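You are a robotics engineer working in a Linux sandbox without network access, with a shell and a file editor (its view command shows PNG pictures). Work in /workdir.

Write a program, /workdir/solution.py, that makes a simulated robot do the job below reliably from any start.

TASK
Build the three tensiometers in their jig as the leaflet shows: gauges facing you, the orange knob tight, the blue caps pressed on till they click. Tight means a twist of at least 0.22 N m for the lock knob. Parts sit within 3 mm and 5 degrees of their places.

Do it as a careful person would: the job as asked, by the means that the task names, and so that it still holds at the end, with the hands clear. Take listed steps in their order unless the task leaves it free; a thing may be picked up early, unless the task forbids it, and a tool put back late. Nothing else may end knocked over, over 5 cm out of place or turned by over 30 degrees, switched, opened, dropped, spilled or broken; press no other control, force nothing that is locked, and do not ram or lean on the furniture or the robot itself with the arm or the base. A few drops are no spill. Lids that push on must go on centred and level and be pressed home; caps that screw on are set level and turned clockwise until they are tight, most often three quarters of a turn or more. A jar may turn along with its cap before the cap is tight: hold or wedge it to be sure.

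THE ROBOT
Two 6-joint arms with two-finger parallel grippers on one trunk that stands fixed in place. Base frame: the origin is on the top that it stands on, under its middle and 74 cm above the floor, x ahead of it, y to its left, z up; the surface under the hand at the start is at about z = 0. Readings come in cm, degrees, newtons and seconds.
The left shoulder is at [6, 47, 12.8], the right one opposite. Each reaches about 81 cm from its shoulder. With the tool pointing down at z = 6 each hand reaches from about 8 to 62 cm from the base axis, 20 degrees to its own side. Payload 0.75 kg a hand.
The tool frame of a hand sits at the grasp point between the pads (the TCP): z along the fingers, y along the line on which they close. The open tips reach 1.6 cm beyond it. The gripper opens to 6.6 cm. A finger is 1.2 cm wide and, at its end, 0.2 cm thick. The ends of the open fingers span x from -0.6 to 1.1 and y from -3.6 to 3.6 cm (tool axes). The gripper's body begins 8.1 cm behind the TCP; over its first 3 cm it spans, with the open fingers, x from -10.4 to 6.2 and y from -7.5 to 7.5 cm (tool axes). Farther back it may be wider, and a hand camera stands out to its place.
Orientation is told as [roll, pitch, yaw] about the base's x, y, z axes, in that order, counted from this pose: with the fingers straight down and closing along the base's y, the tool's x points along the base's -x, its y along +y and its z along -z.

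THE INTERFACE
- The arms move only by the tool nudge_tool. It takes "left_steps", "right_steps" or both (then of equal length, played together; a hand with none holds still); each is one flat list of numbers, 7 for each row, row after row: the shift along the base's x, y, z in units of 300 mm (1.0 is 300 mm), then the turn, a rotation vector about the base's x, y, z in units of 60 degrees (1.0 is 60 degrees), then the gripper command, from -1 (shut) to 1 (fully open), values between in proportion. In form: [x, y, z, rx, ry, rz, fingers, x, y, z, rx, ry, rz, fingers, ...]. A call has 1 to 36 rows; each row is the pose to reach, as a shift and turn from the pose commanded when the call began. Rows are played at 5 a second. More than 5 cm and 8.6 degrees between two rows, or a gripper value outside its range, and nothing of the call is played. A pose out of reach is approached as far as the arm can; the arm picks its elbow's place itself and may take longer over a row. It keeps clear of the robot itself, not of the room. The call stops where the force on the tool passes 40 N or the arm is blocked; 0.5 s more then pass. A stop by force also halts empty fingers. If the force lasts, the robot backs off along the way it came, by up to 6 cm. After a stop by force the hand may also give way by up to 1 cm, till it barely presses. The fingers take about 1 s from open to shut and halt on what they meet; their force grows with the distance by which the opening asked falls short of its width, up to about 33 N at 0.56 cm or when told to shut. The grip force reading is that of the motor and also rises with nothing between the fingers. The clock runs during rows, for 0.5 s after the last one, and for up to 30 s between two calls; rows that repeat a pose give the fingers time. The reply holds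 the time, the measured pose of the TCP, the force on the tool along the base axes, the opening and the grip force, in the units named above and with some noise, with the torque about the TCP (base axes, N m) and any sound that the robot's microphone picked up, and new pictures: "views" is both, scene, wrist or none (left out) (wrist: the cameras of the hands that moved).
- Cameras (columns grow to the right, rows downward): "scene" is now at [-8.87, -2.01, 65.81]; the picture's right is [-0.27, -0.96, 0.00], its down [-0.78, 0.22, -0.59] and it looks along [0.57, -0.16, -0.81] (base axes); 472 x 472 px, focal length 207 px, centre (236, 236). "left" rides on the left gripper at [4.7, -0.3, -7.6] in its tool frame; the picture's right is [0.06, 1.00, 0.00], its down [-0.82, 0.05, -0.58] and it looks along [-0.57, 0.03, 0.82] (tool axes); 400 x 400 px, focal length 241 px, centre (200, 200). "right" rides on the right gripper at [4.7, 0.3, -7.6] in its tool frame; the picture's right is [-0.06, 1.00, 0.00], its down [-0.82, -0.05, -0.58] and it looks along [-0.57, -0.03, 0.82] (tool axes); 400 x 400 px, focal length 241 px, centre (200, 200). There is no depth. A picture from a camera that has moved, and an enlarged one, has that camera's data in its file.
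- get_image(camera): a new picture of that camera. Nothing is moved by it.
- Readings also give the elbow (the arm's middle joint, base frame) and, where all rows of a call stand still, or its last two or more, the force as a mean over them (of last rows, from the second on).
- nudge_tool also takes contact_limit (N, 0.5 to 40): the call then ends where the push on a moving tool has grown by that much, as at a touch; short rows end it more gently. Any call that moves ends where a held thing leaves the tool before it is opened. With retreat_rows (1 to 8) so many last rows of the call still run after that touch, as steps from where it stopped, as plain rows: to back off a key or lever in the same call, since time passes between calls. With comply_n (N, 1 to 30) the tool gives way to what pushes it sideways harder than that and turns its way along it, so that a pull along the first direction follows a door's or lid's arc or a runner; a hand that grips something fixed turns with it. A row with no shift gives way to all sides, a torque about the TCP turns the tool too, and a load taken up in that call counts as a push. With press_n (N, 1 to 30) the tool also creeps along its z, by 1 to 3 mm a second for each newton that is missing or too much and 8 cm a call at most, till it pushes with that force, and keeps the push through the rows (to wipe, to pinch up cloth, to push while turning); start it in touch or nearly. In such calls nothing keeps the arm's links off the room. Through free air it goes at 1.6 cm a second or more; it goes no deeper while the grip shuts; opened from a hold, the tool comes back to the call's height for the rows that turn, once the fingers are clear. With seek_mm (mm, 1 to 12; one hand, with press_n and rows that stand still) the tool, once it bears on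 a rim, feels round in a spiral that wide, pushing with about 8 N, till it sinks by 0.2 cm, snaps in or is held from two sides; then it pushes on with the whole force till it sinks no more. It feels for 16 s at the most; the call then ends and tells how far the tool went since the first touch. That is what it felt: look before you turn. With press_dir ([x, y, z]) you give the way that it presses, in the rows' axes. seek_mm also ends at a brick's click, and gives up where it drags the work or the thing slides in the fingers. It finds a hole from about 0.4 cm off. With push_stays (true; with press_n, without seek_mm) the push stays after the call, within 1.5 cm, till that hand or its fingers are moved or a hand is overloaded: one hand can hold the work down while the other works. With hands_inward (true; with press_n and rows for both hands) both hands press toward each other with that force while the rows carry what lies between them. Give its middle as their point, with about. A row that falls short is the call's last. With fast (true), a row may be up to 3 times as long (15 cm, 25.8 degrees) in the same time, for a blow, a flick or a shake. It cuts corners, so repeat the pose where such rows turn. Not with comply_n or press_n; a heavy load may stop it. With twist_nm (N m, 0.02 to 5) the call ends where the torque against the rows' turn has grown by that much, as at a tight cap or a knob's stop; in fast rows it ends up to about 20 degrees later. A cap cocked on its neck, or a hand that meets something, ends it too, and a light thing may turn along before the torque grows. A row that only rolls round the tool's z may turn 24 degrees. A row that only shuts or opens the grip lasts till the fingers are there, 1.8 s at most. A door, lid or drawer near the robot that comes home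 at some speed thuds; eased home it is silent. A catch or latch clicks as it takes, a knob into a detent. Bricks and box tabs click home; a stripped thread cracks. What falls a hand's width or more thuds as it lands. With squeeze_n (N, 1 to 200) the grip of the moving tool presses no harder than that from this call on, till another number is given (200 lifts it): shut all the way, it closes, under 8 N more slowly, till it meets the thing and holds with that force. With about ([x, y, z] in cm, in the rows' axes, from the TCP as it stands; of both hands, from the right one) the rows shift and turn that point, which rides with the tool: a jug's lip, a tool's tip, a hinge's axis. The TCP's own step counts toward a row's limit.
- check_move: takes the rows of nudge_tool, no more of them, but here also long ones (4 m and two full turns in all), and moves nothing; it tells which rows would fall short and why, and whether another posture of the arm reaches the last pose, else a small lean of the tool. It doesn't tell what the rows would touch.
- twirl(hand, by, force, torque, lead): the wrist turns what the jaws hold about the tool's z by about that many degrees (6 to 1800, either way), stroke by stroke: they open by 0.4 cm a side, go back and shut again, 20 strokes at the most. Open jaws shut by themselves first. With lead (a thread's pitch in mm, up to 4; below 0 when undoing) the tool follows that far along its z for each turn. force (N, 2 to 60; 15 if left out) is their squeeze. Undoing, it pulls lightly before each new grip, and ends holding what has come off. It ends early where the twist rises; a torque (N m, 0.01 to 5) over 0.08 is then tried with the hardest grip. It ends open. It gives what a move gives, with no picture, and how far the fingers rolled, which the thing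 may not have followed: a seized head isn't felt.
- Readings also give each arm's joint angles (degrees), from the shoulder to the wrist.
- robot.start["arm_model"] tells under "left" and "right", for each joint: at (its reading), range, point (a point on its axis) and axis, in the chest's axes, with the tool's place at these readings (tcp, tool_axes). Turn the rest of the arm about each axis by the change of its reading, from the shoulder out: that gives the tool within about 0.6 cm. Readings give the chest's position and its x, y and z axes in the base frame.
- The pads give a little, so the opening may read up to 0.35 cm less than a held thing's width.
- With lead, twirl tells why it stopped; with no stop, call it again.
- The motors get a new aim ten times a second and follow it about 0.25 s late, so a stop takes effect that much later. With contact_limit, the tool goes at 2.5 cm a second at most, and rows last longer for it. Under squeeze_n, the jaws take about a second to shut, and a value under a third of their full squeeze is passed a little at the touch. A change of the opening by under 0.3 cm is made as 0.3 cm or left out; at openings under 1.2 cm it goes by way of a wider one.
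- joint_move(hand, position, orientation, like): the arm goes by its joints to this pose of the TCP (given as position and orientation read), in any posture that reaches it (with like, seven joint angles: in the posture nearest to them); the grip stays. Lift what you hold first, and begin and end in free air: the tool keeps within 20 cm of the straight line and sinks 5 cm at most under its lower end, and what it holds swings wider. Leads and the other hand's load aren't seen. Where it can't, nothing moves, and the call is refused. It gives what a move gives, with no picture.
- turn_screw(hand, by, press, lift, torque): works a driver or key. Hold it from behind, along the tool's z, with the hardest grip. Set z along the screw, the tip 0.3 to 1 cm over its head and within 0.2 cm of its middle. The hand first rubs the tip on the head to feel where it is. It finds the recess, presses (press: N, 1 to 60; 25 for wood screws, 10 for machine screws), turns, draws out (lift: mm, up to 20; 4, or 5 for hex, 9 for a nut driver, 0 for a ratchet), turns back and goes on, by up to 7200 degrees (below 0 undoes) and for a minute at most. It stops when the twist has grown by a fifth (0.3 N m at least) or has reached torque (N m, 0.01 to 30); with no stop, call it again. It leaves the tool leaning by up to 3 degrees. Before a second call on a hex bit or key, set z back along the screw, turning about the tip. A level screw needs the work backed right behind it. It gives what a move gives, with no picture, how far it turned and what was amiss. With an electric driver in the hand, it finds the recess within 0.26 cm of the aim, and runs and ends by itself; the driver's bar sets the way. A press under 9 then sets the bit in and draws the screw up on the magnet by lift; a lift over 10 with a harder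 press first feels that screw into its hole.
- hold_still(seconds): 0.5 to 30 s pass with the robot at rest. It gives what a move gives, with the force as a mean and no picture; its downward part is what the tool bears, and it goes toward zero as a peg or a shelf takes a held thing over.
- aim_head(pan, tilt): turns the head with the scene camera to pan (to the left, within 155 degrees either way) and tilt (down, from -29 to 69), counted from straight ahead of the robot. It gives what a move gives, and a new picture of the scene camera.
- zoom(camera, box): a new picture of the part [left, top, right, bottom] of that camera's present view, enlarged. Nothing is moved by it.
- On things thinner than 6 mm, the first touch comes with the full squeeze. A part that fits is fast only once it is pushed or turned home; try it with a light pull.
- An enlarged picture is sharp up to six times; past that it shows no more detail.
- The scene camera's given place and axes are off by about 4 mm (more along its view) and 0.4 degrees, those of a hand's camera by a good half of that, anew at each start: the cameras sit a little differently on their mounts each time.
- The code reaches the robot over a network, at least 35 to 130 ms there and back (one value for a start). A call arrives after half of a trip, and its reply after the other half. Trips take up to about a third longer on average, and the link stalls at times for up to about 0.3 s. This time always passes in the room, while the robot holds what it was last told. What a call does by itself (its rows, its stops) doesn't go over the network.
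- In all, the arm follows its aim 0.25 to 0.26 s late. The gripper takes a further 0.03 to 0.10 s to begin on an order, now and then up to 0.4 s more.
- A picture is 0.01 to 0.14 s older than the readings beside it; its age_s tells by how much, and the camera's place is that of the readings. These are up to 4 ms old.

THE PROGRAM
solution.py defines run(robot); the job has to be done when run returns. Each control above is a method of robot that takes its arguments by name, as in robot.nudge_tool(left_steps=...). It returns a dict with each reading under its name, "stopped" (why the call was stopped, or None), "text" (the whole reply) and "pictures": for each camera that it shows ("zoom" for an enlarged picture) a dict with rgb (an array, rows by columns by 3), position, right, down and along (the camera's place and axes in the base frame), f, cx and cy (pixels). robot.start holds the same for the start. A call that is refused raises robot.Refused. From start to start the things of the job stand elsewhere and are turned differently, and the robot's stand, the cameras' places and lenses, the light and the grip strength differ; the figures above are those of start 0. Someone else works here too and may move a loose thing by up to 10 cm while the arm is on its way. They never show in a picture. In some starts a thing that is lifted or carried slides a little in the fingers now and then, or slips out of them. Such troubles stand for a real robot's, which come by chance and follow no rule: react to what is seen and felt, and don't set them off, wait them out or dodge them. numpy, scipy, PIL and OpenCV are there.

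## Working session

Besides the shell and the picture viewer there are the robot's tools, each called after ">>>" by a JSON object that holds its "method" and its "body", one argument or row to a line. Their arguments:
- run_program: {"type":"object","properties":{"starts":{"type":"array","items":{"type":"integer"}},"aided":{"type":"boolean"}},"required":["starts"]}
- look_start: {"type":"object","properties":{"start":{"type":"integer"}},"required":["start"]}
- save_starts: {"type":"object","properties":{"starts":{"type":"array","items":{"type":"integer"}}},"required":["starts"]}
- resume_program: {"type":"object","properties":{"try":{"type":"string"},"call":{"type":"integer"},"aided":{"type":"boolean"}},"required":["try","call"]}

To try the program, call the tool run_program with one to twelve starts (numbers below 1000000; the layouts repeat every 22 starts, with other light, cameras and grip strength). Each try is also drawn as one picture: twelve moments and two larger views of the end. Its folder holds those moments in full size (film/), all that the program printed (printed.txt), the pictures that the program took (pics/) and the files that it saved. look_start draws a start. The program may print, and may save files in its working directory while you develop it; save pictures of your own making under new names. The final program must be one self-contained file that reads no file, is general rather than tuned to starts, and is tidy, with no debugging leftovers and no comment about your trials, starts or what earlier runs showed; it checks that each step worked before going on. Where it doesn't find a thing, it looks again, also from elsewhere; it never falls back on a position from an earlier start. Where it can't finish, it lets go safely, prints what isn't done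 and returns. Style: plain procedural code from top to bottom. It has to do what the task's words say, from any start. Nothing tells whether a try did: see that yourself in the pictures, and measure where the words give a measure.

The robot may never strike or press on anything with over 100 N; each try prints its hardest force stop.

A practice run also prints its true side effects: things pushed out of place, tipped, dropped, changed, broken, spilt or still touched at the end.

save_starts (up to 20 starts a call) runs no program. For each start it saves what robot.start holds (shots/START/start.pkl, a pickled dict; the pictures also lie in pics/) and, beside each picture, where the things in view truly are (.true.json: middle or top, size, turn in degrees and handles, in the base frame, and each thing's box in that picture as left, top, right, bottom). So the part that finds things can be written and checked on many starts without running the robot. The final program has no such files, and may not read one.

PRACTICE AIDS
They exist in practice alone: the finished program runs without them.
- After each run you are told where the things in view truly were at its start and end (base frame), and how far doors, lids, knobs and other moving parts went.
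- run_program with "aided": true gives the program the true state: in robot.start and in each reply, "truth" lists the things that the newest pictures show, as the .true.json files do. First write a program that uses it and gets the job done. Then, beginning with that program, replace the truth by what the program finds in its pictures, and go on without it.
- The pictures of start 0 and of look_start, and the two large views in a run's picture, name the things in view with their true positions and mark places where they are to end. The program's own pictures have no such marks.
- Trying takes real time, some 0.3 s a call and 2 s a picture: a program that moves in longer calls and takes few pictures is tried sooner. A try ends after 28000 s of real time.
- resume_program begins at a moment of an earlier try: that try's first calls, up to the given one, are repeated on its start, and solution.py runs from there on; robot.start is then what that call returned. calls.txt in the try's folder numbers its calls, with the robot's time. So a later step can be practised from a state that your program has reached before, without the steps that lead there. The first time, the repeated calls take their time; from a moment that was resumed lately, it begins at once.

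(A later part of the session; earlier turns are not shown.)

```bash
cd /workdir && ls && wc -l src/*.py && cat build.py && cat src/a_base.py src/b_things.py
```

```text
__pycache__
build.py
core.py
dbg.py
dev.py
lg.sh
ov.py
pics
runs
shots
solution.py
src
start0
tile.py
tmp
vis.py
  182 src/a_base.py
   58 src/b_things.py
  205 src/c_model.py
  209 src/d_see.py
  105 src/e_find.py
  204 src/f_move.py
   98 src/g_plan.py
  335 src/h_job.py
 1396 total
import glob
open('/workdir/core.py','w').write(''.join(open(f).read() for f in sorted(glob.glob('/workdir/src/[a-z]_*.py'))))
"""Builds three tensiometers in their jig.

Lengths are in cm, angles in radians unless a name says otherwise. The program keeps a model of the
things, the arms and the cameras, with one covariance for all of it, and corrects that model by the
edges in each picture. Every part is looked at before it is taken, in the hand, and after it is set.
"""
import cv2
import numpy as np
from scipy.spatial import ConvexHull
from scipy.spatial.transform import Rotation

DEG = np.pi / 180
X, Y, Z = np.eye(3)
HANDS = ('left', 'right')

link = {}     # the robot, its newest reply and the random numbers
world = {}    # name: parent, pose in the parent, shape, and slot in the covariance
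arms = {}     # hand: geometry, readings, error terms and the commanded state
belief = {}   # the covariance, and each camera's colour of the mat


# ---------------------------------------------------------------- frames

def frame(rotvec=(0, 0, 0), at=(0, 0, 0)):
    T = np.eye(4)
    T[:3, :3] = cv2.Rodrigues(np.array(rotvec, float))[0]
    T[:3, 3] = at
    return T


def shift(x=0, y=0, z=0):
    return frame(at=(x, y, z))


def inv(T):
    return np.linalg.inv(T)


def apply(T, points):
    return np.asarray(points, float) @ T[:3, :3].T + T[:3, 3]


def moved(T, step):
    """T after a shift and a turn along its own axes."""
    return T @ frame(step[3:], step[:3])


def difference(A, B):
    """The shift and the turn, along the outer axes, that lead from B to A."""
    return np.r_[A[:3, 3] - B[:3, 3], Rotation.from_matrix(A[:3, :3] @ B[:3, :3].T).as_rotvec()]


def displaced(T, step):
    """T after a shift and a turn along the outer axes."""
    out = frame(step[3:]) @ T
    out[:3, 3] = T[:3, 3] + step[:3]
    return out


def adjoint(T):
    R = T[:3, :3]
    return np.block([[R, np.cross(T[:3, 3], R.T).T], [np.zeros((3, 3)), R]])


def pointing(heading, lean):
    """The tool pointing down, then leant toward a heading; its camera lies on the low side."""
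    return frame(Z * heading) @ frame(Y * (np.pi - lean))


def tilt_of(T):
    return np.arccos(np.clip(T[2, 2], -1, 1))


def yaw_of(T):
    return np.arctan2(T[1, 0], T[0, 0])


def norm(v):
    return np.linalg.norm(v, axis=-1)


# ---------------------------------------------------------------- shapes

def rod(radius, low, high, base=np.eye(4), bore=0, rings=None, sides=True, colour=None):
    """A cylinder or tube along z; rings are the (radius, z) of the circles that show on it."""
    rings = [(radius, low), (radius, high)] if rings is None else rings
    return dict(base=base, radius=radius, span=(low, high), bore=bore, rings=rings, sides=sides, colour=colour)


def hull(corners, lines=(), colour=None):
    """A convex solid; lines are the pairs of corners between which an edge shows."""
    corners = np.array(corners, float)
    planes = np.unique(ConvexHull(corners).equations.round(6), axis=0)
    return dict(corners=corners, planes=planes, lines=lines, colour=colour)


def block(low, high, colour=None):
    corners = [(x, y, z) for x in (low[0], high[0]) for y in (low[1], high[1]) for z in (low[2], high[2])]
    lines = [(i, i + bit) for bit in (1, 2, 4) for i in range(8) if not i & bit]
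    return hull(corners, lines if colour else (), colour)


def circle(radius, z, count):
    angle = np.arange(count) * 2 * np.pi / count
    return np.c_[radius * np.cos(angle), radius * np.sin(angle), np.full(count, z)]


def outline(shape, eye, spacing):
    """Points on the edges and contours that an eye could see, and the edges' directions there."""
    points, directions = [np.zeros((0, 3))], [np.zeros((0, 3))]
    for solid in shape:
        if 'planes' in solid:
            lines = [solid['corners'][list(pair)] for pair in solid['lines']]
        else:
            base, radius, lines = solid['base'], solid['radius'], []
            for ring, z in solid['rings']:
                around = circle(ring, z, max(10, int(2 * np.pi * ring / spacing)))
                points.append(apply(base, around))
                directions.append(np.cross(Z, around) / ring @ base[:3, :3].T)
            x, y, _ = apply(inv(base), eye)
            for side in (-1, 1) if solid['sides'] else ():
                angle = np.arctan2(y, x) + side * np.arccos(min(1, radius / np.hypot(x, y)))
                lines.append(apply(base, [(radius * np.cos(angle), radius * np.sin(angle), z) for z in solid['span']]))
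        for a, b in lines:
            count = max(2, int(norm(b - a) / spacing))
            points.append(a + np.outer((np.arange(count) + 0.5) / count, b - a))
            directions.append(np.tile((b - a) / norm(b - a), (count, 1)))
    return np.vstack(points), np.vstack(directions)


def hides(shape, eye, points, margin):
    """Which of the points the shape, grown by a margin, hides from the eye."""
    hidden = np.zeros(len(points), bool)
    for solid in shape:
        if 'planes' in solid:
            normals, offsets = solid['planes'][:, :3], solid['planes'][:, 3] - margin
            rate = (points - eye) @ normals.T + 1e-9
            crossing = -(normals @ eye + offsets) / rate
            hidden |= np.where(rate < 0, crossing, 0).max(1).clip(0) < np.where(rate > 0, crossing, 1).min(1).clip(None, 1)
            continue
        back = inv(solid['base'])
        start = apply(back, eye)
        ray = apply(back, points) - start + 1e-9
        square = ray[:, 0] ** 2 + ray[:, 1] ** 2
        nearest = -(ray[:, :2] @ start[:2]) / square
        outer, inner = (np.sqrt((nearest ** 2 - (start[:2] @ start[:2] - radius ** 2) / square).clip(0))
                        for radius in (solid['radius'] + margin, max(0, solid['bore'] - margin)))
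        ends = (np.add(solid['span'], (-margin, margin))[:, None] - start[2]) / ray[:, 2]
        enter = np.maximum(ends.min(0), nearest - outer).clip(0)
        leave = np.minimum(ends.max(0), nearest + outer).clip(None, 1)
        hidden |= (enter < leave) & ((solid['bore'] == 0) | (enter < nearest - inner) | (leave > nearest + inner))
    return hidden


def distance_to(shape, points):
    """About how far each point lies outside the shape."""
    out = np.full(len(points), np.inf)
    for solid in shape:
        if 'planes' in solid:
            far = (points @ solid['planes'][:, :3].T + solid['planes'][:, 3]).max(1)
        else:
            own = apply(inv(solid['base']), points)
            beside = norm(own[:, :2]) - solid['radius']
            beyond = np.maximum(solid['span'][0] - own[:, 2], own[:, 2] - solid['span'][1])
            far = np.where((beside > 0) & (beyond > 0), np.hypot(beside, beyond), np.maximum(beside, beyond))
        out = np.minimum(out, far)
    return out


def skin(shape, spacing):
    """Points spread over the surface of a shape."""
    points = []
    for solid in shape:
        if 'planes' in solid:
            for a, b, c in solid['corners'][ConvexHull(solid['corners']).simplices]:
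                count = 1 + int(max(norm(b - a), norm(c - a), norm(c - b)) / spacing)
                points += [[a + ((b - a) * i + (c - a) * j) / count] for i in range(count + 1) for j in range(count + 1 - i)]
        else:
            for z in np.linspace(*solid['span'], 2 + int(np.ptp(solid['span']) / spacing)):
                points.append(apply(solid['base'], circle(solid['radius'], z, 6 + int(6 * solid['radius'] / spacing))))
    points = np.vstack(points)
    return points[np.unique((points * 2 / spacing).round(), axis=0, return_index=True)[1]]


# ---------------------------------------------------------------- the things of the job
# Each has its origin in the middle of its underside, its front toward -x and its length along y.

STATIONS = {'red': 7.5, 'yellow': 0, 'green': -7.5}
SHAFT_LENGTH = {'red': 7.5, 'yellow': 9.5, 'green': 11.5}
PLATE_TOP, POST_TOP, POST_Y, BOARD_TOP, BAR_THICKNESS = 1.6, 10.5, 13.5, 1.58, 1.2

JIG = [block((-4.43, -15.43, 0), (4.43, 15.43, 1.54), 'grey')]
JIG += [rod(1.9, 1.54, 4.57, shift(y=y), 1.35, [(1.9, 1.54), (1.9, 4.57), (1.35, 4.57), (1.15, 4.37)]) for y in STATIONS.values()]
JIG += [rod(0.895, 1.54, 10.48, shift(y=y)) for y in (POST_Y, -POST_Y)]
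JIG += [rod(0.29, 10.48, top - 0.15, shift(y=y), rings=[(0.2, top)]) for y, top in ((POST_Y, 12.25), (-POST_Y, 13.04))]

SHAFT_BOARD = [block((-7.46, -9.45, 0), (7.46, 9.45, 1.53), 'wood')]
SHAFT_BOARD += [rod(1.8, 1.53, 3.59, shift(-4.2, y), 1.3, [(1.8, 1.53), (1.8, 3.59), (1.3, 3.59)]) for y in (6.2, 0, -6.2)]
GAUGE_BOARD = [block((-3.96, -10.45, 0), (3.96, 10.45, 1.52), 'wood')]

BAR = [block((-2, -15, 0), (2, 15, BAR_THICKNESS), 'dark')]
BAR += [rod(radius, BAR_THICKNESS, BAR_THICKNESS, shift(y=y), rings=[(radius, BAR_THICKNESS)], sides=False)
        for y, radius in ((POST_Y, 0.365), (7.5, 1.205), (0, 1.205), (-7.5, 1.205), (-POST_Y, 0.365))]

TIP = [rod(1.1, 0.6, 4.2, rings=()), rod(1.1, 4.2, 5.0, colour='black'),
       rod(0.75, 5.0, 6.35, rings=[(0.6, 6.5), (0.75, 6.35)], colour='black')]
HEAD = [rod(1.5, 0, 4.42, colour='white'), rod(0.79, 4.42, 5.42),
        rod(1.87, 2.09, 3.45, frame(-Y * np.pi / 2, (0, 0, 2.67)), rings=[(1.87, 2.09), (1.78, 3.51)])]
KNOB = [rod(1.43, 0.75, 2.02, rings=[(1.43, 0.75), (1.43, 2.02), (0.32, 2.18)], colour='orange'), rod(0.8, 0, 0.75, rings=[(0.8, 0)])]
CAP = [rod(1.2, 0, 1.61, rings=[(1.2, 0), (1.2, 1.61), (1.02, 1.78)], colour='blue')]


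def shaft_shape(colour):
    top = SHAFT_LENGTH[colour]
    return [rod(1.1, 0, top - 0.15, rings=[(1.1, 0), (1.1, top - 0.15), (0.775, top)], colour=colour)]


def finger_shape(opening, side):
    """One finger in the tool's frame; only the edges at its end are tracked."""
    blade = [(0.86, 0.0, 1.72), (-0.17, 0.0, 1.69), (-2.74, 0.715, -5.36), (2.08, 0.47, -3.98), (1.79, 2.746, -3.57), (-2.4, 2.6, -5.36)]
    root = [(x, y, z) for y in (0.55, 2.7) for x, z in ((2.08, -3.98), (2.7, -4.6), (2.8, -5.4), (2.2, -8.1), (-2.0, -8.1), (-2.7, -5.5))]
    return [hull([(x, side * (y + opening / 2), z) for x, y, z in corners], lines)
            for corners, lines in ((blade, ((0, 1), (1, 2), (0, 4))), (root, ()))]


PALM = [block((-2.6, -7.5, -11.1), (3.5, 7.5, -8.1)), block((-2.6, -3, -20), (2.6, 3, -11.1)),
        block((-10.4, -2.3, -15), (-2.6, 2.3, -9))]
HAND_CAMERA = [block((3.2, -1.5, -10), (6.2, 1.5, -7))]
ARM_FOOT = [rod(10.2, -12.8, -12, rings=(), sides=False), rod(6.6, -12, -5, rings=(), sides=False),
            rod(4.5, -5, 2.5, rings=(), sides=False)]
MAST = [rod(4, 0, 2, rings=(), sides=False), rod(2.3, 0, 45, frame(-Y * 14 * DEG), rings=(), sides=False)]
FOOT_GUARD, MAST_GUARD = [rod(11.2, -12.8, -5)], [rod(6.4, 0, 4.4), rod(4.7, 0, 45, frame(-Y * 14 * DEG))]

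# Bounds on brightness, red against blue and green against both, as logarithms relative to the mat.
COLOURS = {'red': ((-2.5, 1.0, -1.5), (0.6, 4, -0.15)), 'yellow': ((-1.5, 1.0, 0.25), (1.2, 4, 1.5)),
           'green': ((-2, -0.3, 0.25), (0.6, 0.8, 1.5)), 'blue': ((-2, -3, -0.35), (0.8, -0.3, 0.25)),
           'orange': ((-1.3, 1.1, -0.15), (1, 4, 0.3)), 'wood': ((-1, 0.6, -0.12), (0.6, 1.3, 0.18)),
           'grey': ((-0.6, 0.15, -0.1), (0.8, 0.6, 0.15)), 'dark': ((-1.3, 0.1, -0.12), (-0.25, 0.55, 0.1)),
           'white': ((-0.7, 0.15, -0.1), (1.3, 0.95, 0.2)), 'black': ((-4, -0.4, -0.4), (-0.8, 1.2, 0.4)),
           'paper': ((0.25, 0.15, -0.1), (1.5, 0.7, 0.15))}
```

```bash
cd /workdir && cat src/c_model.py src/d_see.py
```

```text
# ---------------------------------------------------------------- the arms
# Joints: waist, upper arm from the vertical, elbow, forearm roll, wrist pitch, wrist roll.

JOINT_AXES = (Z, Y, Y, Z, Y, Z)
JOINT_LOW = np.array([-75.5, -88, 0, -172, 8, -172]) * DEG
JOINT_HIGH = np.array([75.5, 80, 164, 172, 123, 172]) * DEG
LINK_MASS = np.array([0, 0.8, 0.75, 0, 0.95, 0])


def chain(hand, joints):
    """The frames of the six joints and of the tool."""
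    T, frames = shift(*arms[hand]['shoulder']), []
    for axis, angle, length in zip(JOINT_AXES, joints, arms[hand]['lengths']):
        frames.append(T @ frame(axis * angle))
        T = frames[-1] @ shift(z=length)
    return frames + [T]


def joints_for(hand, T):
    """The joints that bring the tool to T with the wrist bent forward; the elbow is 0 if out of reach."""
    _, upper, fore, _, last, _ = arms[hand]['lengths']
    x, y, z = T[:3, 3] - last * T[:3, 2] - arms[hand]['shoulder']
    elbow = np.arccos(np.clip((x * x + y * y + z * z - upper ** 2 - fore ** 2) / (2 * upper * fore), -1, 1))
    waist = np.arctan2(y, x)
    shoulder = np.arctan2(np.hypot(x, y), z) - np.arctan2(fore * np.sin(elbow), upper + fore * np.cos(elbow))
    M = (frame(Z * waist) @ frame(Y * (shoulder + elbow))).T @ T
    return np.array([waist, shoulder, elbow, np.arctan2(M[1, 2], M[0, 2]), tilt_of(M), np.arctan2(M[2, 1], -M[2, 0])])


def twists(frames):
    """How a turn of each joint moves the tool's frame, about the origin."""
    axes = np.array([T[:3, :3] @ axis for T, axis in zip(frames, JOINT_AXES)])
    return np.c_[np.cross([T[:3, 3] for T in frames[:6]], axes), axes].T


def weight_torques(hand, joints):
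    """The torque of the arm's own weight on each joint, in N m."""
    frames = chain(hand, joints)
    centres = np.array([(a[:3, 3] + b[:3, 3]) / 2 for a, b in zip(frames, frames[1:])])
    centres[4] = apply(frames[6], (-1, 0, -11))
    loads = np.c_[np.outer(LINK_MASS, -Z), np.cross(centres, -Z) * LINK_MASS[:, None]] * 0.098
    return np.einsum('ij,ji->i', np.cumsum(loads[::-1], 0)[::-1], twists(frames))


def tool_at(hand, joints):
    """Where the tool truly is when the joints read so."""
    return chain(hand, joints + arms[hand]['offsets'])[6] @ world[hand]['local']


def joints_to_read(hand, T):
    """What the joints will read when the tool truly is at T."""
    return joints_for(hand, T @ inv(world[hand]['local'])) - arms[hand]['offsets']


# ---------------------------------------------------------------- the model

def spread(across, up, tilt_deg, turn_deg):
    return np.array([across, across, up, tilt_deg * DEG, tilt_deg * DEG, turn_deg * DEG])


PLAY = spread(0.035, 0.035, 0.1, 0.1)


def new_slot(deviations):
    size = len(belief['covariance'])
    belief['covariance'] = np.pad(belief['covariance'], (0, len(deviations)))
    belief['covariance'][size:, size:] = np.diag(np.square(deviations))
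    return slice(size, size + len(deviations))


def put(name, parent, local, deviations, shape=None):
    """Enters a thing in the model, or sets it anew, forgetting what was known of its place."""
    if name not in world:
        world[name] = dict(slot=new_slot(deviations), shape=shape or [])
    world[name].update(parent=parent, local=local)
    slot, covariance = world[name]['slot'], belief['covariance']
    covariance[slot, :] = covariance[:, slot] = 0
    covariance[slot, slot] = np.diag(np.square(deviations))


def loosen(name, deviations, axes=None):
    """Takes in that a thing may have moved against its parent, along its own axes or about the pose given."""
    A, slot = np.eye(6) if axes is None else adjoint(inv(pose(name)) @ axes), world[name]['slot']
    belief['covariance'][slot, slot] += A @ np.diag(np.square(deviations)) @ A.T


def attach(name, parent):
    """Hands a thing over to another parent, where it is."""
    T, carry = pose(name), np.eye(len(belief['covariance']))
    carry[world[name]['slot']] = inv(adjoint(T)) @ (sensitivity(name) - sensitivity(parent))
    belief['covariance'] = carry @ belief['covariance'] @ carry.T
    world[name].update(parent=parent, local=inv(pose(parent)) @ T)


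def pose(name):
    if name is None:
        return np.eye(4)
    if name in HANDS:
        return tool_at(name, arms[name]['joints'])
    return pose(world[name]['parent']) @ world[name]['local']


def sensitivity(name):
    """How the errors of the model move a thing, as twists about the origin."""
    if name is None:
        return np.zeros((6, len(belief['covariance'])))
    J = sensitivity(world[name]['parent'])
    J[:, world[name]['slot']] = adjoint(pose(name))
    if name in HANDS:
        J[:, arms[name]['slot']] = twists(chain(name, arms[name]['joints'] + arms[name]['offsets']))
    return J


def correct(errors):
    for node in world.values():
        node['local'] = moved(node['local'], errors[node['slot']])
    for arm in arms.values():
        arm['offsets'] = arm['offsets'] + errors[arm['slot']]


def riders(name):
    """A thing and all that rides on it."""
    return [name] + [rider for child, node in world.items() if node['parent'] == name for rider in riders(child)]


def hand_shape(opening):
    return finger_shape(opening, -1) + finger_shape(opening, 1) + PALM


def arm_shape(hand, joints):
    frames, lengths = chain(hand, joints), arms[hand]['lengths']
    return [rod(3, 0, lengths[1] + 2, frames[1] @ frame(-Y * 11 * DEG)), rod(3.8, -7, lengths[2] + 3, frames[2])]


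def note_pose(hand, T):
    """Takes in a reading of the tool's pose; what the joints' offsets don't explain fades as the arm moves on."""
    arm = arms[hand]
    joints = arm['coarse joints'].copy()
    for _ in range(2):
        frames = chain(hand, joints)
        J = inv(adjoint(frames[6])) @ twists(frames)
        J, miss = J * (scale := spread(1, 1, 500, 500))[:, None], difference(inv(frames[6]) @ T, np.eye(4)) * scale
        joints += np.linalg.solve(J.T @ J + 0.01 * np.eye(6), J.T @ miss)
    keep = np.exp(-norm(joints - arm['joints']) / (60 * DEG))
    arm['joints'] = joints
    world[hand]['local'] = moved(np.eye(4), keep * difference(world[hand]['local'], np.eye(4)))
    slot = world[hand]['slot']
    belief['covariance'][slot, :] *= keep
    belief['covariance'][:, slot] *= keep
    loosen(hand, PLAY * np.sqrt(1 - keep ** 2))


def tool_reading(reply, hand):
    R = Rotation.from_euler('xyz', reply[hand + '_orientation'], degrees=True)
    return frame(R.as_rotvec(), reply[hand + '_position']) @ pointing(0, 0)


def joint_reading(reply, hand):
    side = -1 if hand == 'left' else 1
    return np.delete(reply[hand + '_joint angles'], 2) * DEG * (side, 1, 1, side, 1, side)


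def camera_reading(picture):
    R = Rotation.from_matrix(np.c_[picture['right'], picture['down'], picture['along']])
    return frame(R.as_rotvec(), picture['position'])


def note(reply):
    """Takes in the readings of a reply."""
    link['reply'] = reply
    link['snapped'] |= any(sound in reply['text'].partition('heard')[2] for sound in ('snap', 'click'))
    for hand, arm in arms.items():
        arm['coarse joints'] = joint_reading(reply, hand) + arm['zero']
        note_pose(hand, tool_reading(reply, hand))
        if reply[hand + '_finger_gap'] != arm.get('opening'):
            arm['opening'] = reply[hand + '_finger_gap']
            world[hand]['shape'] = hand_shape(arm['opening'])
    return reply


def begin(robot):
    """Sets up the model of the robot from its first readings."""
    start = robot.start
    for table in (link, world, arms, belief):
        table.clear()
    link.update(robot=robot, pictures=start['pictures'], random=np.random.default_rng(0), snapped=False, worker=None)
    belief.update(covariance=np.zeros((0, 0)), mat={})
    for hand in HANDS:
        model = start['arm_model'][hand]
        shoulder, elbow, wrist = np.array(model['point'])[[1, 3, 5]]
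        arm = arms[hand] = dict(shoulder=start['chest position'] + shoulder @ start['chest axes'],
                                lengths=(0, norm(elbow - shoulder), norm(wrist - elbow), 0, norm(model['tcp'] - wrist), 0),
                                slot=new_slot(np.array([1.5, 0.5, 0.5, 4, 3, 3]) * DEG),
                                offsets=np.zeros(6), trim=np.zeros(6), way=np.zeros(6), grip=1.0)
        arm['joints'] = joints_for(hand, tool_reading(start, hand))
        arm['zero'] = arm['joints'] - joint_reading(start, hand)
        arm['aim'] = command_for(hand, arm['joints'])
        arm['mount'] = inv(tool_reading(start, hand)) @ camera_reading(start['pictures'][hand])
        put(hand, None, np.eye(4), PLAY)
        put(hand + ' camera', hand, arm['mount'], spread(0.2, 0.35, 0.2, 0.2))
        put(hand + ' foot', None, shift(*arm['shoulder']), np.zeros(6), ARM_FOOT)
    put('mast', None, np.eye(4), np.zeros(6), MAST)
    note(start)


# ---------------------------------------------------------------- seeing

def view_of(camera, picture):
    if camera in HANDS:
        note_pose(camera, camera_reading(picture) @ inv(arms[camera]['mount']))
    rgb = picture['rgb'].astype(np.float32)
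    return dict(camera=camera + ' camera', f=picture['f'], centre=np.array([picture['cx'], picture['cy']]) - 0.5,
                size=len(rgb), maps={}, smooth=cv2.GaussianBlur(rgb, (0, 0), 0.7),
                light=cv2.GaussianBlur((rgb / 255) ** 2.2, (0, 0), 0.7))


def project(view, points):
    """The pixels of points that are given in the camera's frame."""
    return view['f'] * points[..., :2] / np.maximum(points[..., 2:], 1e-3) + view['centre']


def sample(image, pixels):
    index = np.clip(pixels + 0.5, 0, len(image) - 1).astype(int)
    return image[index[..., 1], index[..., 0]]


def colour_features(view):
    if 'features' not in view:
        red, green, blue = np.moveaxis(np.log(view['smooth'] + 5), 2, 0)
        view['features'] = np.dstack([(red + green + blue) / 3, red - blue, green - (red + blue) / 2])
    return view['features']


def colour_mask(view, colour):
    if colour not in view['maps']:
        features = colour_features(view) - belief['mat'][view['camera']]
        view['maps'][colour] = ((features > COLOURS[colour][0]) & (features < COLOURS[colour][1])).all(2)
    return view['maps'][colour]


def edge_maps(view, blur):
    """For twelve directions, how much of an edge runs across that direction near each pixel."""
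    if 'sharp' not in view['maps']:
        image, maps = np.log(view['smooth'] + 25), []
        right, down = cv2.Sobel(image, cv2.CV_32F, 1, 0) / 8, cv2.Sobel(image, cv2.CV_32F, 0, 1) / 8
        rr, rd, dd = (right * right).sum(2), (right * down).sum(2), (down * down).sum(2)
        for angle in np.arange(12) * np.pi / 12:
            c, s = float(np.cos(angle)), float(np.sin(angle))
            across = (c * c * rr + 2 * c * s * rd + s * s * dd).clip(0)
            maps.append(((np.sqrt(across) - 1.5 * np.sqrt((rr + dd - across).clip(0)) - 0.01) / 0.05).clip(0, 1))
        view['maps']['sharp'] = maps
    if blur not in view['maps']:
        view['maps'][blur] = np.array([cv2.GaussianBlur(one, (0, 0), blur) for one in view['maps']['sharp']])
    return view['maps'][blur]


def nearest_edges(view, pixels, normals, reach):
    """How far along each normal the best edge lies, in pixels, and how clear it is (0 to 1)."""
    steps = np.arange(-2 * reach - 2, 2 * reach + 3) / 2
    along = normals[:, ::-1] * (-1, 1)
    profile = 0
    for aside in (-1.5, 0, 1.5):
        grid = ((pixels + aside * along)[:, None] + steps[:, None] * normals[:, None]).astype(np.float32)
        profile = profile + cv2.remap(view['light'], grid, None, cv2.INTER_CUBIC, borderMode=cv2.BORDER_REPLICATE) / 3
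    level = profile.mean(1, keepdims=True).clip(1e-4) ** (1 / 2.2)
    slope = norm((profile[:, 2:] - profile[:, :-2]) / (2.2 * (level + 0.02) ** 1.2)) / (level.mean(2) + 0.1)
    before, middle, after = slope[:, :-2], slope[:, 1:-1], slope[:, 2:]
    peaks = (middle >= before) & (middle > after) & (middle > 0.035)
    best = np.arange(len(pixels)), (peaks * np.sqrt(middle) * np.exp(-(steps[2:-2] / (0.8 * reach)) ** 2)).argmax(1)
    offsets = steps[2:-2][best[1]] + 0.25 * (before - after)[best] / np.minimum((before - 2 * middle + after)[best], -1e-6)
    return offsets * peaks[best], (middle[best] / 0.12).clip(0, 1) * peaks[best]


def in_sight(view, points, but=()):
    """Which points lie in the picture with nothing of the model, but the things named, before them."""
    C = pose(view['camera'])
    own = apply(inv(C), points)
    pixels = project(view, own)
    seen = (own[:, 2] > 1) & (pixels.min(1) > 4) & (pixels.max(1) < view['size'] - 5) & (points[:, 2] > -0.3)
    for hand in HANDS:
        seen[seen] = ~hides(arm_shape(hand, arms[hand]['joints']), C[:3, 3], points[seen], 0)
    for name, node in world.items():
        if name not in but and node['shape'] and seen.any():
            back, shape, margin = inv(pose(name)), node['shape'], -0.03
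            if name in HANDS:
                shape, margin = (shape, 0.08) if view['camera'] == name + ' camera' else (shape + HAND_CAMERA, 0.4)
            seen[seen] = ~hides(shape, apply(back, C[:3, 3]), apply(back, points[seen]), margin)
    return seen


def visible_edges(view, name, T, group=False):
    """Points and directions of the edges that the view would show of a thing at T, in the thing's frame."""
    eye = apply(inv(T), pose(view['camera'])[:3, 3])
    parts = [(world[rider]['shape'], inv(pose(name)) @ pose(rider)) for rider in (riders(name) if group else [name])]
    edges = [(outline(shape, apply(inv(at), eye), 4 * max(norm(eye), 8) / view['f']), at) for shape, at in parts]
    points = np.vstack([apply(at, points) for (points, _), at in edges])
    directions = np.vstack([directions @ at[:3, :3].T for (_, directions), at in edges])
    seen = in_sight(view, apply(T, points), riders(name))
    for rider in riders(name):
        back = inv(pose(rider)) @ pose(name)
        seen[seen] = ~hides(world[rider]['shape'], apply(back, eye), apply(back, points[seen]), -0.03)
    return points[seen], directions[seen]


def edge_geometry(view, T, points, directions):
    """The edges' pixels and normals, and how a step of the thing moves them along these normals."""
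    M = inv(pose(view['camera'])) @ T
    own = apply(M, points)
    pixels = project(view, own)
    along = project(view, apply(M, points + 0.01 * directions)) - pixels
    normals = along[:, ::-1] * (1, -1) / (norm(along)[:, None] + 1e-12)
    gradient = np.c_[normals, -(normals * own[:, :2]).sum(1) / own[:, 2]] * view['f'] / own[:, 2:] @ M[:3, :3]
    return pixels, normals, np.c_[gradient, np.cross(points, gradient)]


def colour_probes(view, name, T):
    """Points well within what would show of a thing's coloured solids, and the mask of that colour."""
    solids = [solid for solid in world[name]['shape'] if solid['colour']]
    if 'probes' not in solids[0]:
        solids[0]['probes'] = skin(solids, 0.7 if 'radius' in solids[0] else 2.0)
    points = solids[0]['probes']
    points = points[~hides(world[name]['shape'], apply(inv(T), pose(view['camera'])[:3, 3]), points, -0.05)]
    points = points[in_sight(view, apply(T, points), [name])]
    return 0.8 * points + 0.2 * points.sum(0) / max(1, len(points)), colour_mask(view, solids[0]['colour'])


def search(view, name, T, covariance):
    """Tries many poses near T and gives the step to the one that agrees best with the picture."""
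    points, directions = visible_edges(view, name, T, group=name not in HANDS)
    if len(points) < 8:
        return np.zeros(6)
    points, directions = points[::1 + len(points) // 200], directions[::1 + len(points) // 200]
    _, normals, J = edge_geometry(view, T, points, directions)
    effect = J.T @ J / len(J)
    doubt = np.sqrt(np.trace(effect @ covariance))
    if doubt < 1.5:
        return np.zeros(6)
    bins = np.round(np.arctan2(normals[:, 1], normals[:, 0]) * 12 / np.pi).astype(int) % 12
    weights = (np.bincount(bins // 2)[bins // 2] + 8.0) ** -0.5
    probes, mask = colour_probes(view, name, T) if name not in HANDS else (np.zeros((0, 3)), None)
    M, random = inv(pose(view['camera'])) @ T, link['random']
    precision = inv(covariance)
    steps = random.normal(size=(2500 if doubt > 4 else 600, 6)) @ np.linalg.cholesky(covariance).T * 1.2
    for blur in [blur for blur in (8, 4, 2) if blur < doubt / 1.5] + [1.2]:
        R = M[:3, :3] @ Rotation.from_rotvec(steps[:, 3:]).as_matrix()
        pixels = project(view, np.vstack([points, probes]) @ R.transpose(0, 2, 1) + apply(M, steps[:, :3])[:, None])
        index = np.clip(pixels[:, :len(points)] + 0.5, 0, view['size'] - 1).astype(int)
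        scores = edge_maps(view, blur)[bins, index[..., 1], index[..., 0]] @ weights
        scores *= np.exp(-0.008 * ((steps @ precision) * steps).sum(1))
        if len(probes):
            scores *= 0.3 + sample(mask, pixels[:, len(points):]).mean(1)
        best = steps[np.argsort(-scores)[:30]]
        scatter = np.linalg.cholesky(inv(effect / blur ** 2 + 4 * precision))
        steps = np.vstack([best, np.repeat(best, 30, 0) + 0.7 * random.normal(size=(900, 6)) @ scatter.T])
    return best[0]


def match(view, name, T, covariance):
    """Fits a thing near T to the picture. Gives the step, what the edges tell of it, and how well it fits."""
    step = search(view, name, T, covariance)
    points, directions = visible_edges(view, name, moved(T, step))
    if len(points) < 12:
        return None
    for reach in (5, 4, 3, 2, 2):
        pixels, normals, J = edge_geometry(view, moved(T, step), points, directions)
        J[:, :3] = J[:, :3] @ frame(step[3:])[:3, :3].T
        offsets, clarity = nearest_edges(view, pixels, normals, reach)
        weights = clarity / (1 + (offsets / (0.35 * reach)) ** 2) / (0.4 * reach) ** 2
        information, pull = J.T @ (J * weights[:, None]), J.T @ (weights * (offsets + J @ step))
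        step = covariance @ np.linalg.solve(np.eye(6) + information @ covariance, pull)
    colour = 1.0
    if name not in HANDS:
        probes, mask = colour_probes(view, name, moved(T, step))
        if len(probes):
            colour = sample(mask, project(view, apply(inv(pose(view['camera'])) @ moved(T, step), probes))).mean()
    return dict(step=step, information=information, pull=pull, count=len(points), colour=colour,
                fit=np.mean(np.sqrt(clarity) * np.exp(-(offsets / 1.2) ** 2)))


def agrees(found):
    return found['fit'] > 0.4 and found['colour'] > 0.3


def track(view, name, within=None):
    """Corrects the model by a thing's edges. True if it shows, False if it is not there, None if it is hidden."""
    T, covariance = pose(name), belief['covariance']
    J = inv(adjoint(T)) @ (sensitivity(name) - sensitivity(view['camera']))
    ray = np.r_[apply(inv(T), pose(view['camera'])[:3, 3]), 0, 0, 0]
    flaws = np.diag(spread(0.012, 0.012, 0.12, 0.12) ** 2) + np.outer(ray, ray) * 0.002 ** 2
    expected = J @ covariance @ J.T + flaws
    found = match(view, name, T, expected if within is None else within)
    if found is None or not agrees(found):
        return found and False
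    gain = covariance @ J.T @ inv(np.eye(6) + found['information'] @ expected)
    correct(gain @ found['pull'])
    covariance = covariance - gain @ found['information'] @ J @ covariance
    belief['covariance'] = (covariance + covariance.T) / 2
    return True


def snap(camera, points=None):
    """A picture from a camera, enlarged to hold these points if any are given."""
    first = link['pictures'][camera]
    size = len(first['rgb'])
    box = np.array([0, 0, size, size])
    if points is not None:
        lens = dict(f=first['f'], centre=np.array([first['cx'], first['cy']]))
        pixels = project(lens, apply(inv(pose(camera + ' camera')), points)).clip(0, size)
        half = np.clip(np.ptp(pixels, axis=0).max() / 2 + 6, size / 10, size / 2)
        middle = np.clip((pixels.min(0) + pixels.max(0)) / 2, half, size - half)
        box = np.r_[middle - half, middle + half]
    return view_of(camera, link['robot'].zoom(camera=camera, box=[int(edge) for edge in box])['pictures']['zoom'])
```

```bash
cd /workdir && cat src/e_find.py src/f_move.py
```

```text
# ---------------------------------------------------------------- finding things

UPRIGHT = np.eye(4)
ON_PEG = spread(0.04, 0.01, 0.6, 0)
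LOST = shift(z=-200)


def is_known(name):
    return pose(name)[2, 3] > -50


def learn_mat(view):
    """Notes the mat's colour as this camera shows it."""
    points = np.mgrid[8:46:1.5, -66:40:1.5, 0:1].reshape(3, -1).T
    points = points[in_sight(view, points)]
    pixels = project(view, apply(inv(pose(view['camera'])), points))
    belief['mat'][view['camera']] = np.median(sample(colour_features(view), pixels), 0)


def patches(view, colour, height):
    """The middles and areas of the patches of a colour, taken to lie at this height over the table."""
    mask = cv2.morphologyEx(colour_mask(view, colour).astype(np.uint8), cv2.MORPH_OPEN, np.ones((3, 3)))
    count, labels = cv2.connectedComponents(cv2.dilate(mask, np.ones((3, 3))))
    C = pose(view['camera'])
    rays = np.c_[(np.c_[columns, rows] - view['centre']) / view['f'], np.ones(len(rows))] @ C[:3, :3].T
    depths = (C[2, 3] - height) / (-rays[:, 2]).clip(0.05)
    points, areas = C[:3, 3] + rays * depths[:, None], (depths / view['f']) ** 2 / (-rays[:, 2]).clip(0.05)
    near = (np.abs(points[:, 0] - 23) < 31) & (np.abs(points[:, 1] + 12) < 66)
    members = [near & (labels[rows, columns] == label) for label in range(1, count)]
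    return [(np.average(points[member], 0, areas[member]), areas[member].sum()) for member in members if member.any()]


def find(name, views, rests=(UPRIGHT,)):
    """Searches the views for a thing that rests on the table in one of these ways, and enters it in the model."""
    solids = [solid for solid in world[name]['shape'] if solid['colour']]
    body, whole = skin(solids, 0.7), skin(world[name]['shape'], 0.7)
    sizes = np.sort(np.ptp(body, axis=0))
    others = [pose(other)[:3, 3] for other, node in world.items() if other != name and node['shape'] is world[name]['shape']]
    deviations = spread(0.3 + 0.06 * sizes[2], 0.15, 0.6, 12)
    best, best_score = LOST, 0
    for view, rest in ((view, rest) for view in views for rest in rests):
        rest = shift(z=-apply(rest, whole)[:, 2].min()) @ rest
        middle = apply(rest, body.mean(0))
        own = np.kron(np.eye(2), rest[:3, :3])
        symmetric = len(world[name]['shape']) < 3 and abs(rest[2, 2]) > 0.99
        for centre, area in patches(view, solids[0]['colour'], middle[2]):
            if not 0.2 * sizes[0] * sizes[1] + 0.1 * sizes[1] * sizes[2] < area < 3 * sizes[1] * sizes[2]:
                continue
            for yaw in np.arange(*((1,) if symmetric else (-2, 4) if name in ('jig', 'bar') else (12,))) * 30 * DEG:
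                T = frame(Z * yaw, centre) @ shift(*-middle) @ rest
                world[name].update(parent=None, local=T)
                found = match(view, name, T, own.T @ np.diag(deviations ** 2) @ own)
                if found is None or found['fit'] < 0.6 or not agrees(found):
                    continue
                T = world[name]['local'] = moved(T, found['step'])
                score = found['fit'] * found['colour'] * group_fit(view, name) * np.sqrt(found['count'] * norm(T[:3, 3] - pose(view['camera'])[:3, 3]) / view['f'])
                if score > best_score and all(norm(T[:3, 3] - other) > 1.5 for other in others):
                    best, best_score, best_view, best_rest = T, score, view, rest
    if best_score:
        yaw = Rotation.from_matrix(best[:3, :3] @ best_rest[:3, :3].T).as_euler('xyz')[2]
        best = frame(Z * yaw, best[:3, 3] * (1, 1, 0)) @ shift(z=best_rest[2, 3]) @ frame(difference(best_rest, np.eye(4))[3:])
        put(name, None, best, np.zeros(6))
        loosen_on_table(name, 4, 15)
        if track(best_view, name, np.diag(spread(0.2, 0.2, 1, 1) ** 2)):
            return True
    put(name, None, LOST, np.zeros(6))
    return False


def group_fit(view, name):
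    """The share of the edges of a thing and its riders that the picture bears out."""
    pixels, normals, _ = edge_geometry(view, pose(name), *visible_edges(view, name, pose(name), group=True))
    return np.mean(nearest_edges(view, pixels, normals, 2)[1]) if len(pixels) else 0


def loosen_on_table(name, across, turn_deg):
    """Takes in that a thing may have slid and turned on the table."""
    loosen(name, spread(across, 0.01, 0.05, turn_deg), shift(*pose(name)[:3, 3]))


def list_things():
    """Enters all things in the model, as yet unfound; the parts ride on their boards."""
    for name, shape in (('jig', JIG), ('shaft board', SHAFT_BOARD), ('gauge board', GAUGE_BOARD), ('bar', BAR), ('knob', KNOB)):
        put(name, None, LOST, np.zeros(6), shape)
    for index, colour in enumerate(('green', 'red', 'yellow')):
        put(f'tip {index}', 'shaft board', shift(-4.2, 6.2 * (1 - index), BOARD_TOP), spread(0.08, 0.03, 2, 0), TIP)
        put(f'{colour} shaft', 'shaft board', shift(4.2, 6.2 * (1 - index), BOARD_TOP), ON_PEG, shaft_shape(colour))
        put(f'head {index}', 'gauge board', shift(1.2, 7 * (1 - index), BOARD_TOP), ON_PEG + spread(0, 0, 0, 12), HEAD)
        put(f'cap {index}', None, LOST, np.zeros(6), CAP)


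def mark_leaflet(view):
    """Enters the leaflet's stand as an obstacle that leans back from where its white foot begins."""
    points = np.mgrid[36:75:0.5, -90:50:1.0, 0:1].reshape(3, -1).T
    points = points[in_sight(view, points)]
    white = cv2.morphologyEx(colour_mask(view, 'paper').astype(np.uint8), cv2.MORPH_OPEN, np.ones((5, 5)))
    points = points[sample(white, project(view, apply(inv(pose(view['camera'])), points))) > 0]
    if len(points) > 100:
        foot = np.percentile(points[:, 0], 0.5)
        left = np.percentile(points[points[:, 0] < foot + 6, 1], 99) + 2
        corners = [(x, y, z) for y in (0, -48) for x, z in ((0, 0), (20, 0), (9, 28), (14, 28))]
        put('leaflet', None, shift(foot, left), np.zeros(6), [hull(corners)])


# ---------------------------------------------------------------- moving

SOFTNESS = np.array([0.155, 0.155, 0.15, 0.52, 0.4, 0.5]) * DEG   # a joint's give for each N m
FRICTION = np.array([0.26, 0.25, 0.36, 0.14, 0.12, 0.22]) * DEG   # a joint's lag without load
DRAG = np.array([0, 0.05, 0, 0.05, 0.05, 0]) * DEG                # its further lag for each N m
PAD = np.array([0.33, 0, 0.8])                                    # the middle of the pads in the tool's frame
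FINGER_SKIN, PALM_SKIN = skin(finger_shape(0, 1), 0.9), skin(PALM + HAND_CAMERA, 1.5)


def command_for(hand, joints, push=0):
    """The command that holds the joints so against weight and friction, and pushes down with this force."""
    arm, frames, weight = arms[hand], chain(hand, joints), weight_torques(hand, joints)
    force = -Z * push / 100
    pushing = np.r_[force, np.cross(apply(frames[6], PAD), force)] @ twists(frames)
    return joints + arm['trim'] + SOFTNESS * (pushing - weight) + arm['way'] * (FRICTION + DRAG * np.abs(weight))


def row_to(hand, command):
    step = difference(chain(hand, command)[6], chain(hand, arms[hand]['aim'])[6])
    return [*step[:3] / 30, *step[3:] / (60 * DEG), arms[hand]['grip']]


def send(hand, commands, **options):
    """Plays joint commands as rows, with more rows where two lie far apart. False if the arm did not follow."""
    arm, fine = arms[hand], []
    for before, after in zip([arm['aim']] + commands, commands):
        step = difference(chain(hand, after)[6], chain(hand, before)[6])
        fine += list(np.linspace(before, after, 2 + int(max(norm(step[:3]) / 4.5, norm(step[3:]) / (8 * DEG))))[1:])
    for first in range(0, len(fine), 36):
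        rows = [float(number) for command in fine[first:first + 36] for number in row_to(hand, command)]
        reply = note(link['robot'].nudge_tool(**{hand + '_steps': rows}, **options))
        arm['aim'] = fine[first:first + 36][-1]
        if reply['stopped'] or 'out of reach' in reply['text']:
            arm['way'] = np.zeros(6)
            arm['aim'] = command_for(hand, arm['joints'])
            return False
    return True


def follow(hand, path, push=None, **options):
    """Leads the joints along a path of readings. Without a push the way is taken to be free, and a miss is learnt from."""
    arm = arms[hand]
    anchor, commands = arm['joints'], []
    for joints in path:
        moving = np.abs(joints - anchor) > 0.05 * DEG
        arm['way'], anchor = np.where(moving, np.sign(joints - anchor), arm['way']), np.where(moving, joints, anchor)
        commands.append(command_for(hand, anchor, push or 0))
    followed = send(hand, commands, **options)
    if followed and push is None:
        arm['trim'] = arm['trim'] + 0.5 * (anchor - arm['joints']).clip(-DEG, DEG)
    return followed


def straight(hand, start, goal, pace):
    """The joint readings along a straight way of the tool, pace cm apart."""
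    step = difference(goal, start)
    count = 1 + int(max(norm(step[:3]) / pace, norm(step[3:]) / (5 * DEG)))
    return [joints_to_read(hand, displaced(start, step * (index + 1) / count)) for index in range(count)]


def swing(hand, start, goal):
    """The joint readings along a way that is straight in the joints."""
    fine = np.linspace(start, goal, 13)
    tools = [chain(hand, joints)[6] for joints in fine]
    steps = np.array([difference(b, a) for a, b in zip(tools, tools[1:])])
    rows = max(norm(steps[:, :3]).max() / 3.2, norm(steps[:, 3:]).max() / (6.5 * DEG), np.abs(fine[1] - start).max() / (9 * DEG))
    return list(np.linspace(start, goal, 2 + int(12 * rows))[1:])


def is_playable(hand, path):
    """Whether a path keeps within the joints' range, in small steps."""
    steps = np.diff([arms[hand]['joints']] + path, axis=0)
    return (np.array(path) > JOINT_LOW - DEG).all() and (np.array(path) < JOINT_HIGH + DEG).all() and np.abs(steps).max() < 25 * DEG


def move(hand, goal, pace=0.7, push=None, **options):
    path = straight(hand, pose(hand), goal, pace)
    return is_playable(hand, path) and follow(hand, path + path[-1:], push, **options)


def settle(hand, goal, point, tolerance):
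    """Moves till a point of the tool's frame is this near to where the goal puts it, seen from above."""
    for _ in range(8):
        if not move(hand, goal):
            return False
        miss = apply(pose(hand), point) - apply(goal, point)
        if norm(miss[:2]) < tolerance and abs(miss[2]) < 0.15:
            return True
    return norm(miss) < 0.35


def set_fingers(hand, opening):
    arms[hand]['grip'] = float(np.clip(opening / 3.3 - 1, -1, 1))
    send(hand, [arms[hand]['aim']] * 2)


def load_of(hand):
    return next((name for name, node in world.items() if node['parent'] == hand and node['shape']), None)


def other(hand):
    return HANDS[1 - HANDS.index(hand)]


def guards():
    """The room round the robot's own body that the arms refuse to enter, in the form of obstacles."""
    return [(MAST_GUARD, np.eye(4), 50)] + [(FOOT_GUARD, shift(*-arm['shoulder']), 20) for arm in arms.values()]


def obstacles(hand, but=()):
    """The shapes of all that this hand should keep off, each with the way into its frame and its reach."""
    found = [(node['shape'], inv(pose(name))) for name, node in world.items()
             if node['shape'] and name not in but and name not in riders(hand) and is_known(name)]
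    found += [(arm_shape(other(hand), arms[other(hand)]['joints']), np.eye(4))] * (other(hand) not in but)
    return [(shape, back, reach_of(shape)) for shape, back in found]


def reach_of(shape):
    """How far a shape reaches from its origin."""
    return max(norm(solid['corners']).max() if 'planes' in solid else
               norm(solid['base'][:3, 3]) + np.hypot(solid['radius'], np.abs(solid['span']).max()) for solid in shape)


def hand_points(opening):
    """Points on the outside of a hand with this opening, in the tool's frame."""
    finger = FINGER_SKIN + Y * opening / 2
    return np.vstack([finger, finger * (1, -1, 1), PALM_SKIN])


def clearance(points, things, table=True):
    """How far the points keep from the table and the things."""
    least = points[:, 2].min() if table else 3.0
    for shape, back, reach in things:
        own = apply(back, points)
        near = norm(own) < reach + 3
        if near.any():
            least = min(least, distance_to(shape, own[near]).min())
    return least


def strain(joints):
    """A cost that grows near the joints' limits, a stretched elbow and a straight wrist."""
    if (joints < JOINT_LOW).any() or (joints > JOINT_HIGH).any() or joints[2] < 22 * DEG:
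        return np.inf
    margins = np.minimum(joints - JOINT_LOW, JOINT_HIGH - joints)
    lacks = np.r_[55 * DEG - joints[2], 35 * DEG - joints[4], joints[4] - 112 * DEG,
                  15 * DEG - margins[[1, 3, 5]], 15 * DEG - 8 * margins[0]].clip(0)
    return ((lacks / (12 * DEG)) ** 2).sum() + 0.15 * joints[3] ** 2 + 0.05 * joints[5] ** 2


def is_allowed(hand, T):
    """Asks the robot whether it can come down to a pose, and a little nearer still, if that lies close to its body."""
    if clearance(apply(T, hand_points(6.6)), guards(), table=False) > 2.5:
        return True
    body = min((np.zeros(3), arms[hand]['shoulder']), key=lambda point: norm(point - T[:3, 3]))
    inward = (body - T[:3, 3]) * (1, 1, 0)
    poses = raised(hand, T, 22), shift(z=3) @ T, shift(*0.3 * inward / norm(inward)) @ T
    rows = [float(number) for pose_ in poses for number in row_to(hand, command_for(hand, joints_to_read(hand, pose_)))]
    return 'short' not in link['robot'].check_move(**{hand + '_steps': rows})['text']


def raised(hand, T, height):
    """The tool's pose lifted to a height, drawn in and unbent as far as the arm needs for that."""
    if T[2, 3] >= height:
        return T
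    T = shift(z=height - T[2, 3]) @ T
    inward = (arms[hand]['shoulder'] - chain(hand, joints_for(hand, T))[4][:3, 3]) * (1, 1, 0)
    for _ in range(20):
        if joints_to_read(hand, T)[2] < 25 * DEG:
            T = shift(*inward / norm(inward)) @ T
    return tool_at(hand, joints_to_read(hand, T).clip(JOINT_LOW, JOINT_HIGH))


def travel(hand, goal):
    """Takes the hand to a pose by the lowest way that is clear."""
    start, things, load = pose(hand), obstacles(hand), load_of(hand)
    own = points = hand_points(arms[hand]['opening'])
    if load:
        points = np.vstack([own, apply(world[load]['local'], skin(world[load]['shape'], 1.2))])

    def room_at(T):
        return min(clearance(apply(T, points), things), clearance(apply(T, own), guards(), table=False) + 0.5)

    best, best_lack = None, np.inf
    for height in (0, 12, 16, 20, 24, 28, 32, 37):
        up, over = raised(hand, start, height), raised(hand, goal, height)
        legs = (straight(hand, start, up, 2.0), swing(hand, joints_to_read(hand, up), joints_to_read(hand, over)),
                straight(hand, over, goal, 1.8))
        if is_playable(hand, sum(legs, [])):
            wanted = (min(room_at(start), 0.6), 2.3, min(room_at(goal), 0.6))
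            lack = max(room - min(room_at(tool_at(hand, joints)) for joints in leg) for room, leg in zip(wanted, legs))
            if lack < best_lack - 0.1:
                best, best_lack = sum(legs, []), lack
            if lack < 0.3:
                break
    return best_lack < 1.2 and follow(hand, best + best[-1:] * 2)


def park(hand):
    """Takes the hand up and aside, out of the pictures and out of the other arm's way."""
    goal = shift(*arms[hand]['shoulder'] * (1, 1, 0)) @ shift(23, 0, 29) @ pointing(0, 10 * DEG)
    return norm(difference(goal, pose(hand))[:3]) < 5 or travel(hand, goal)
```

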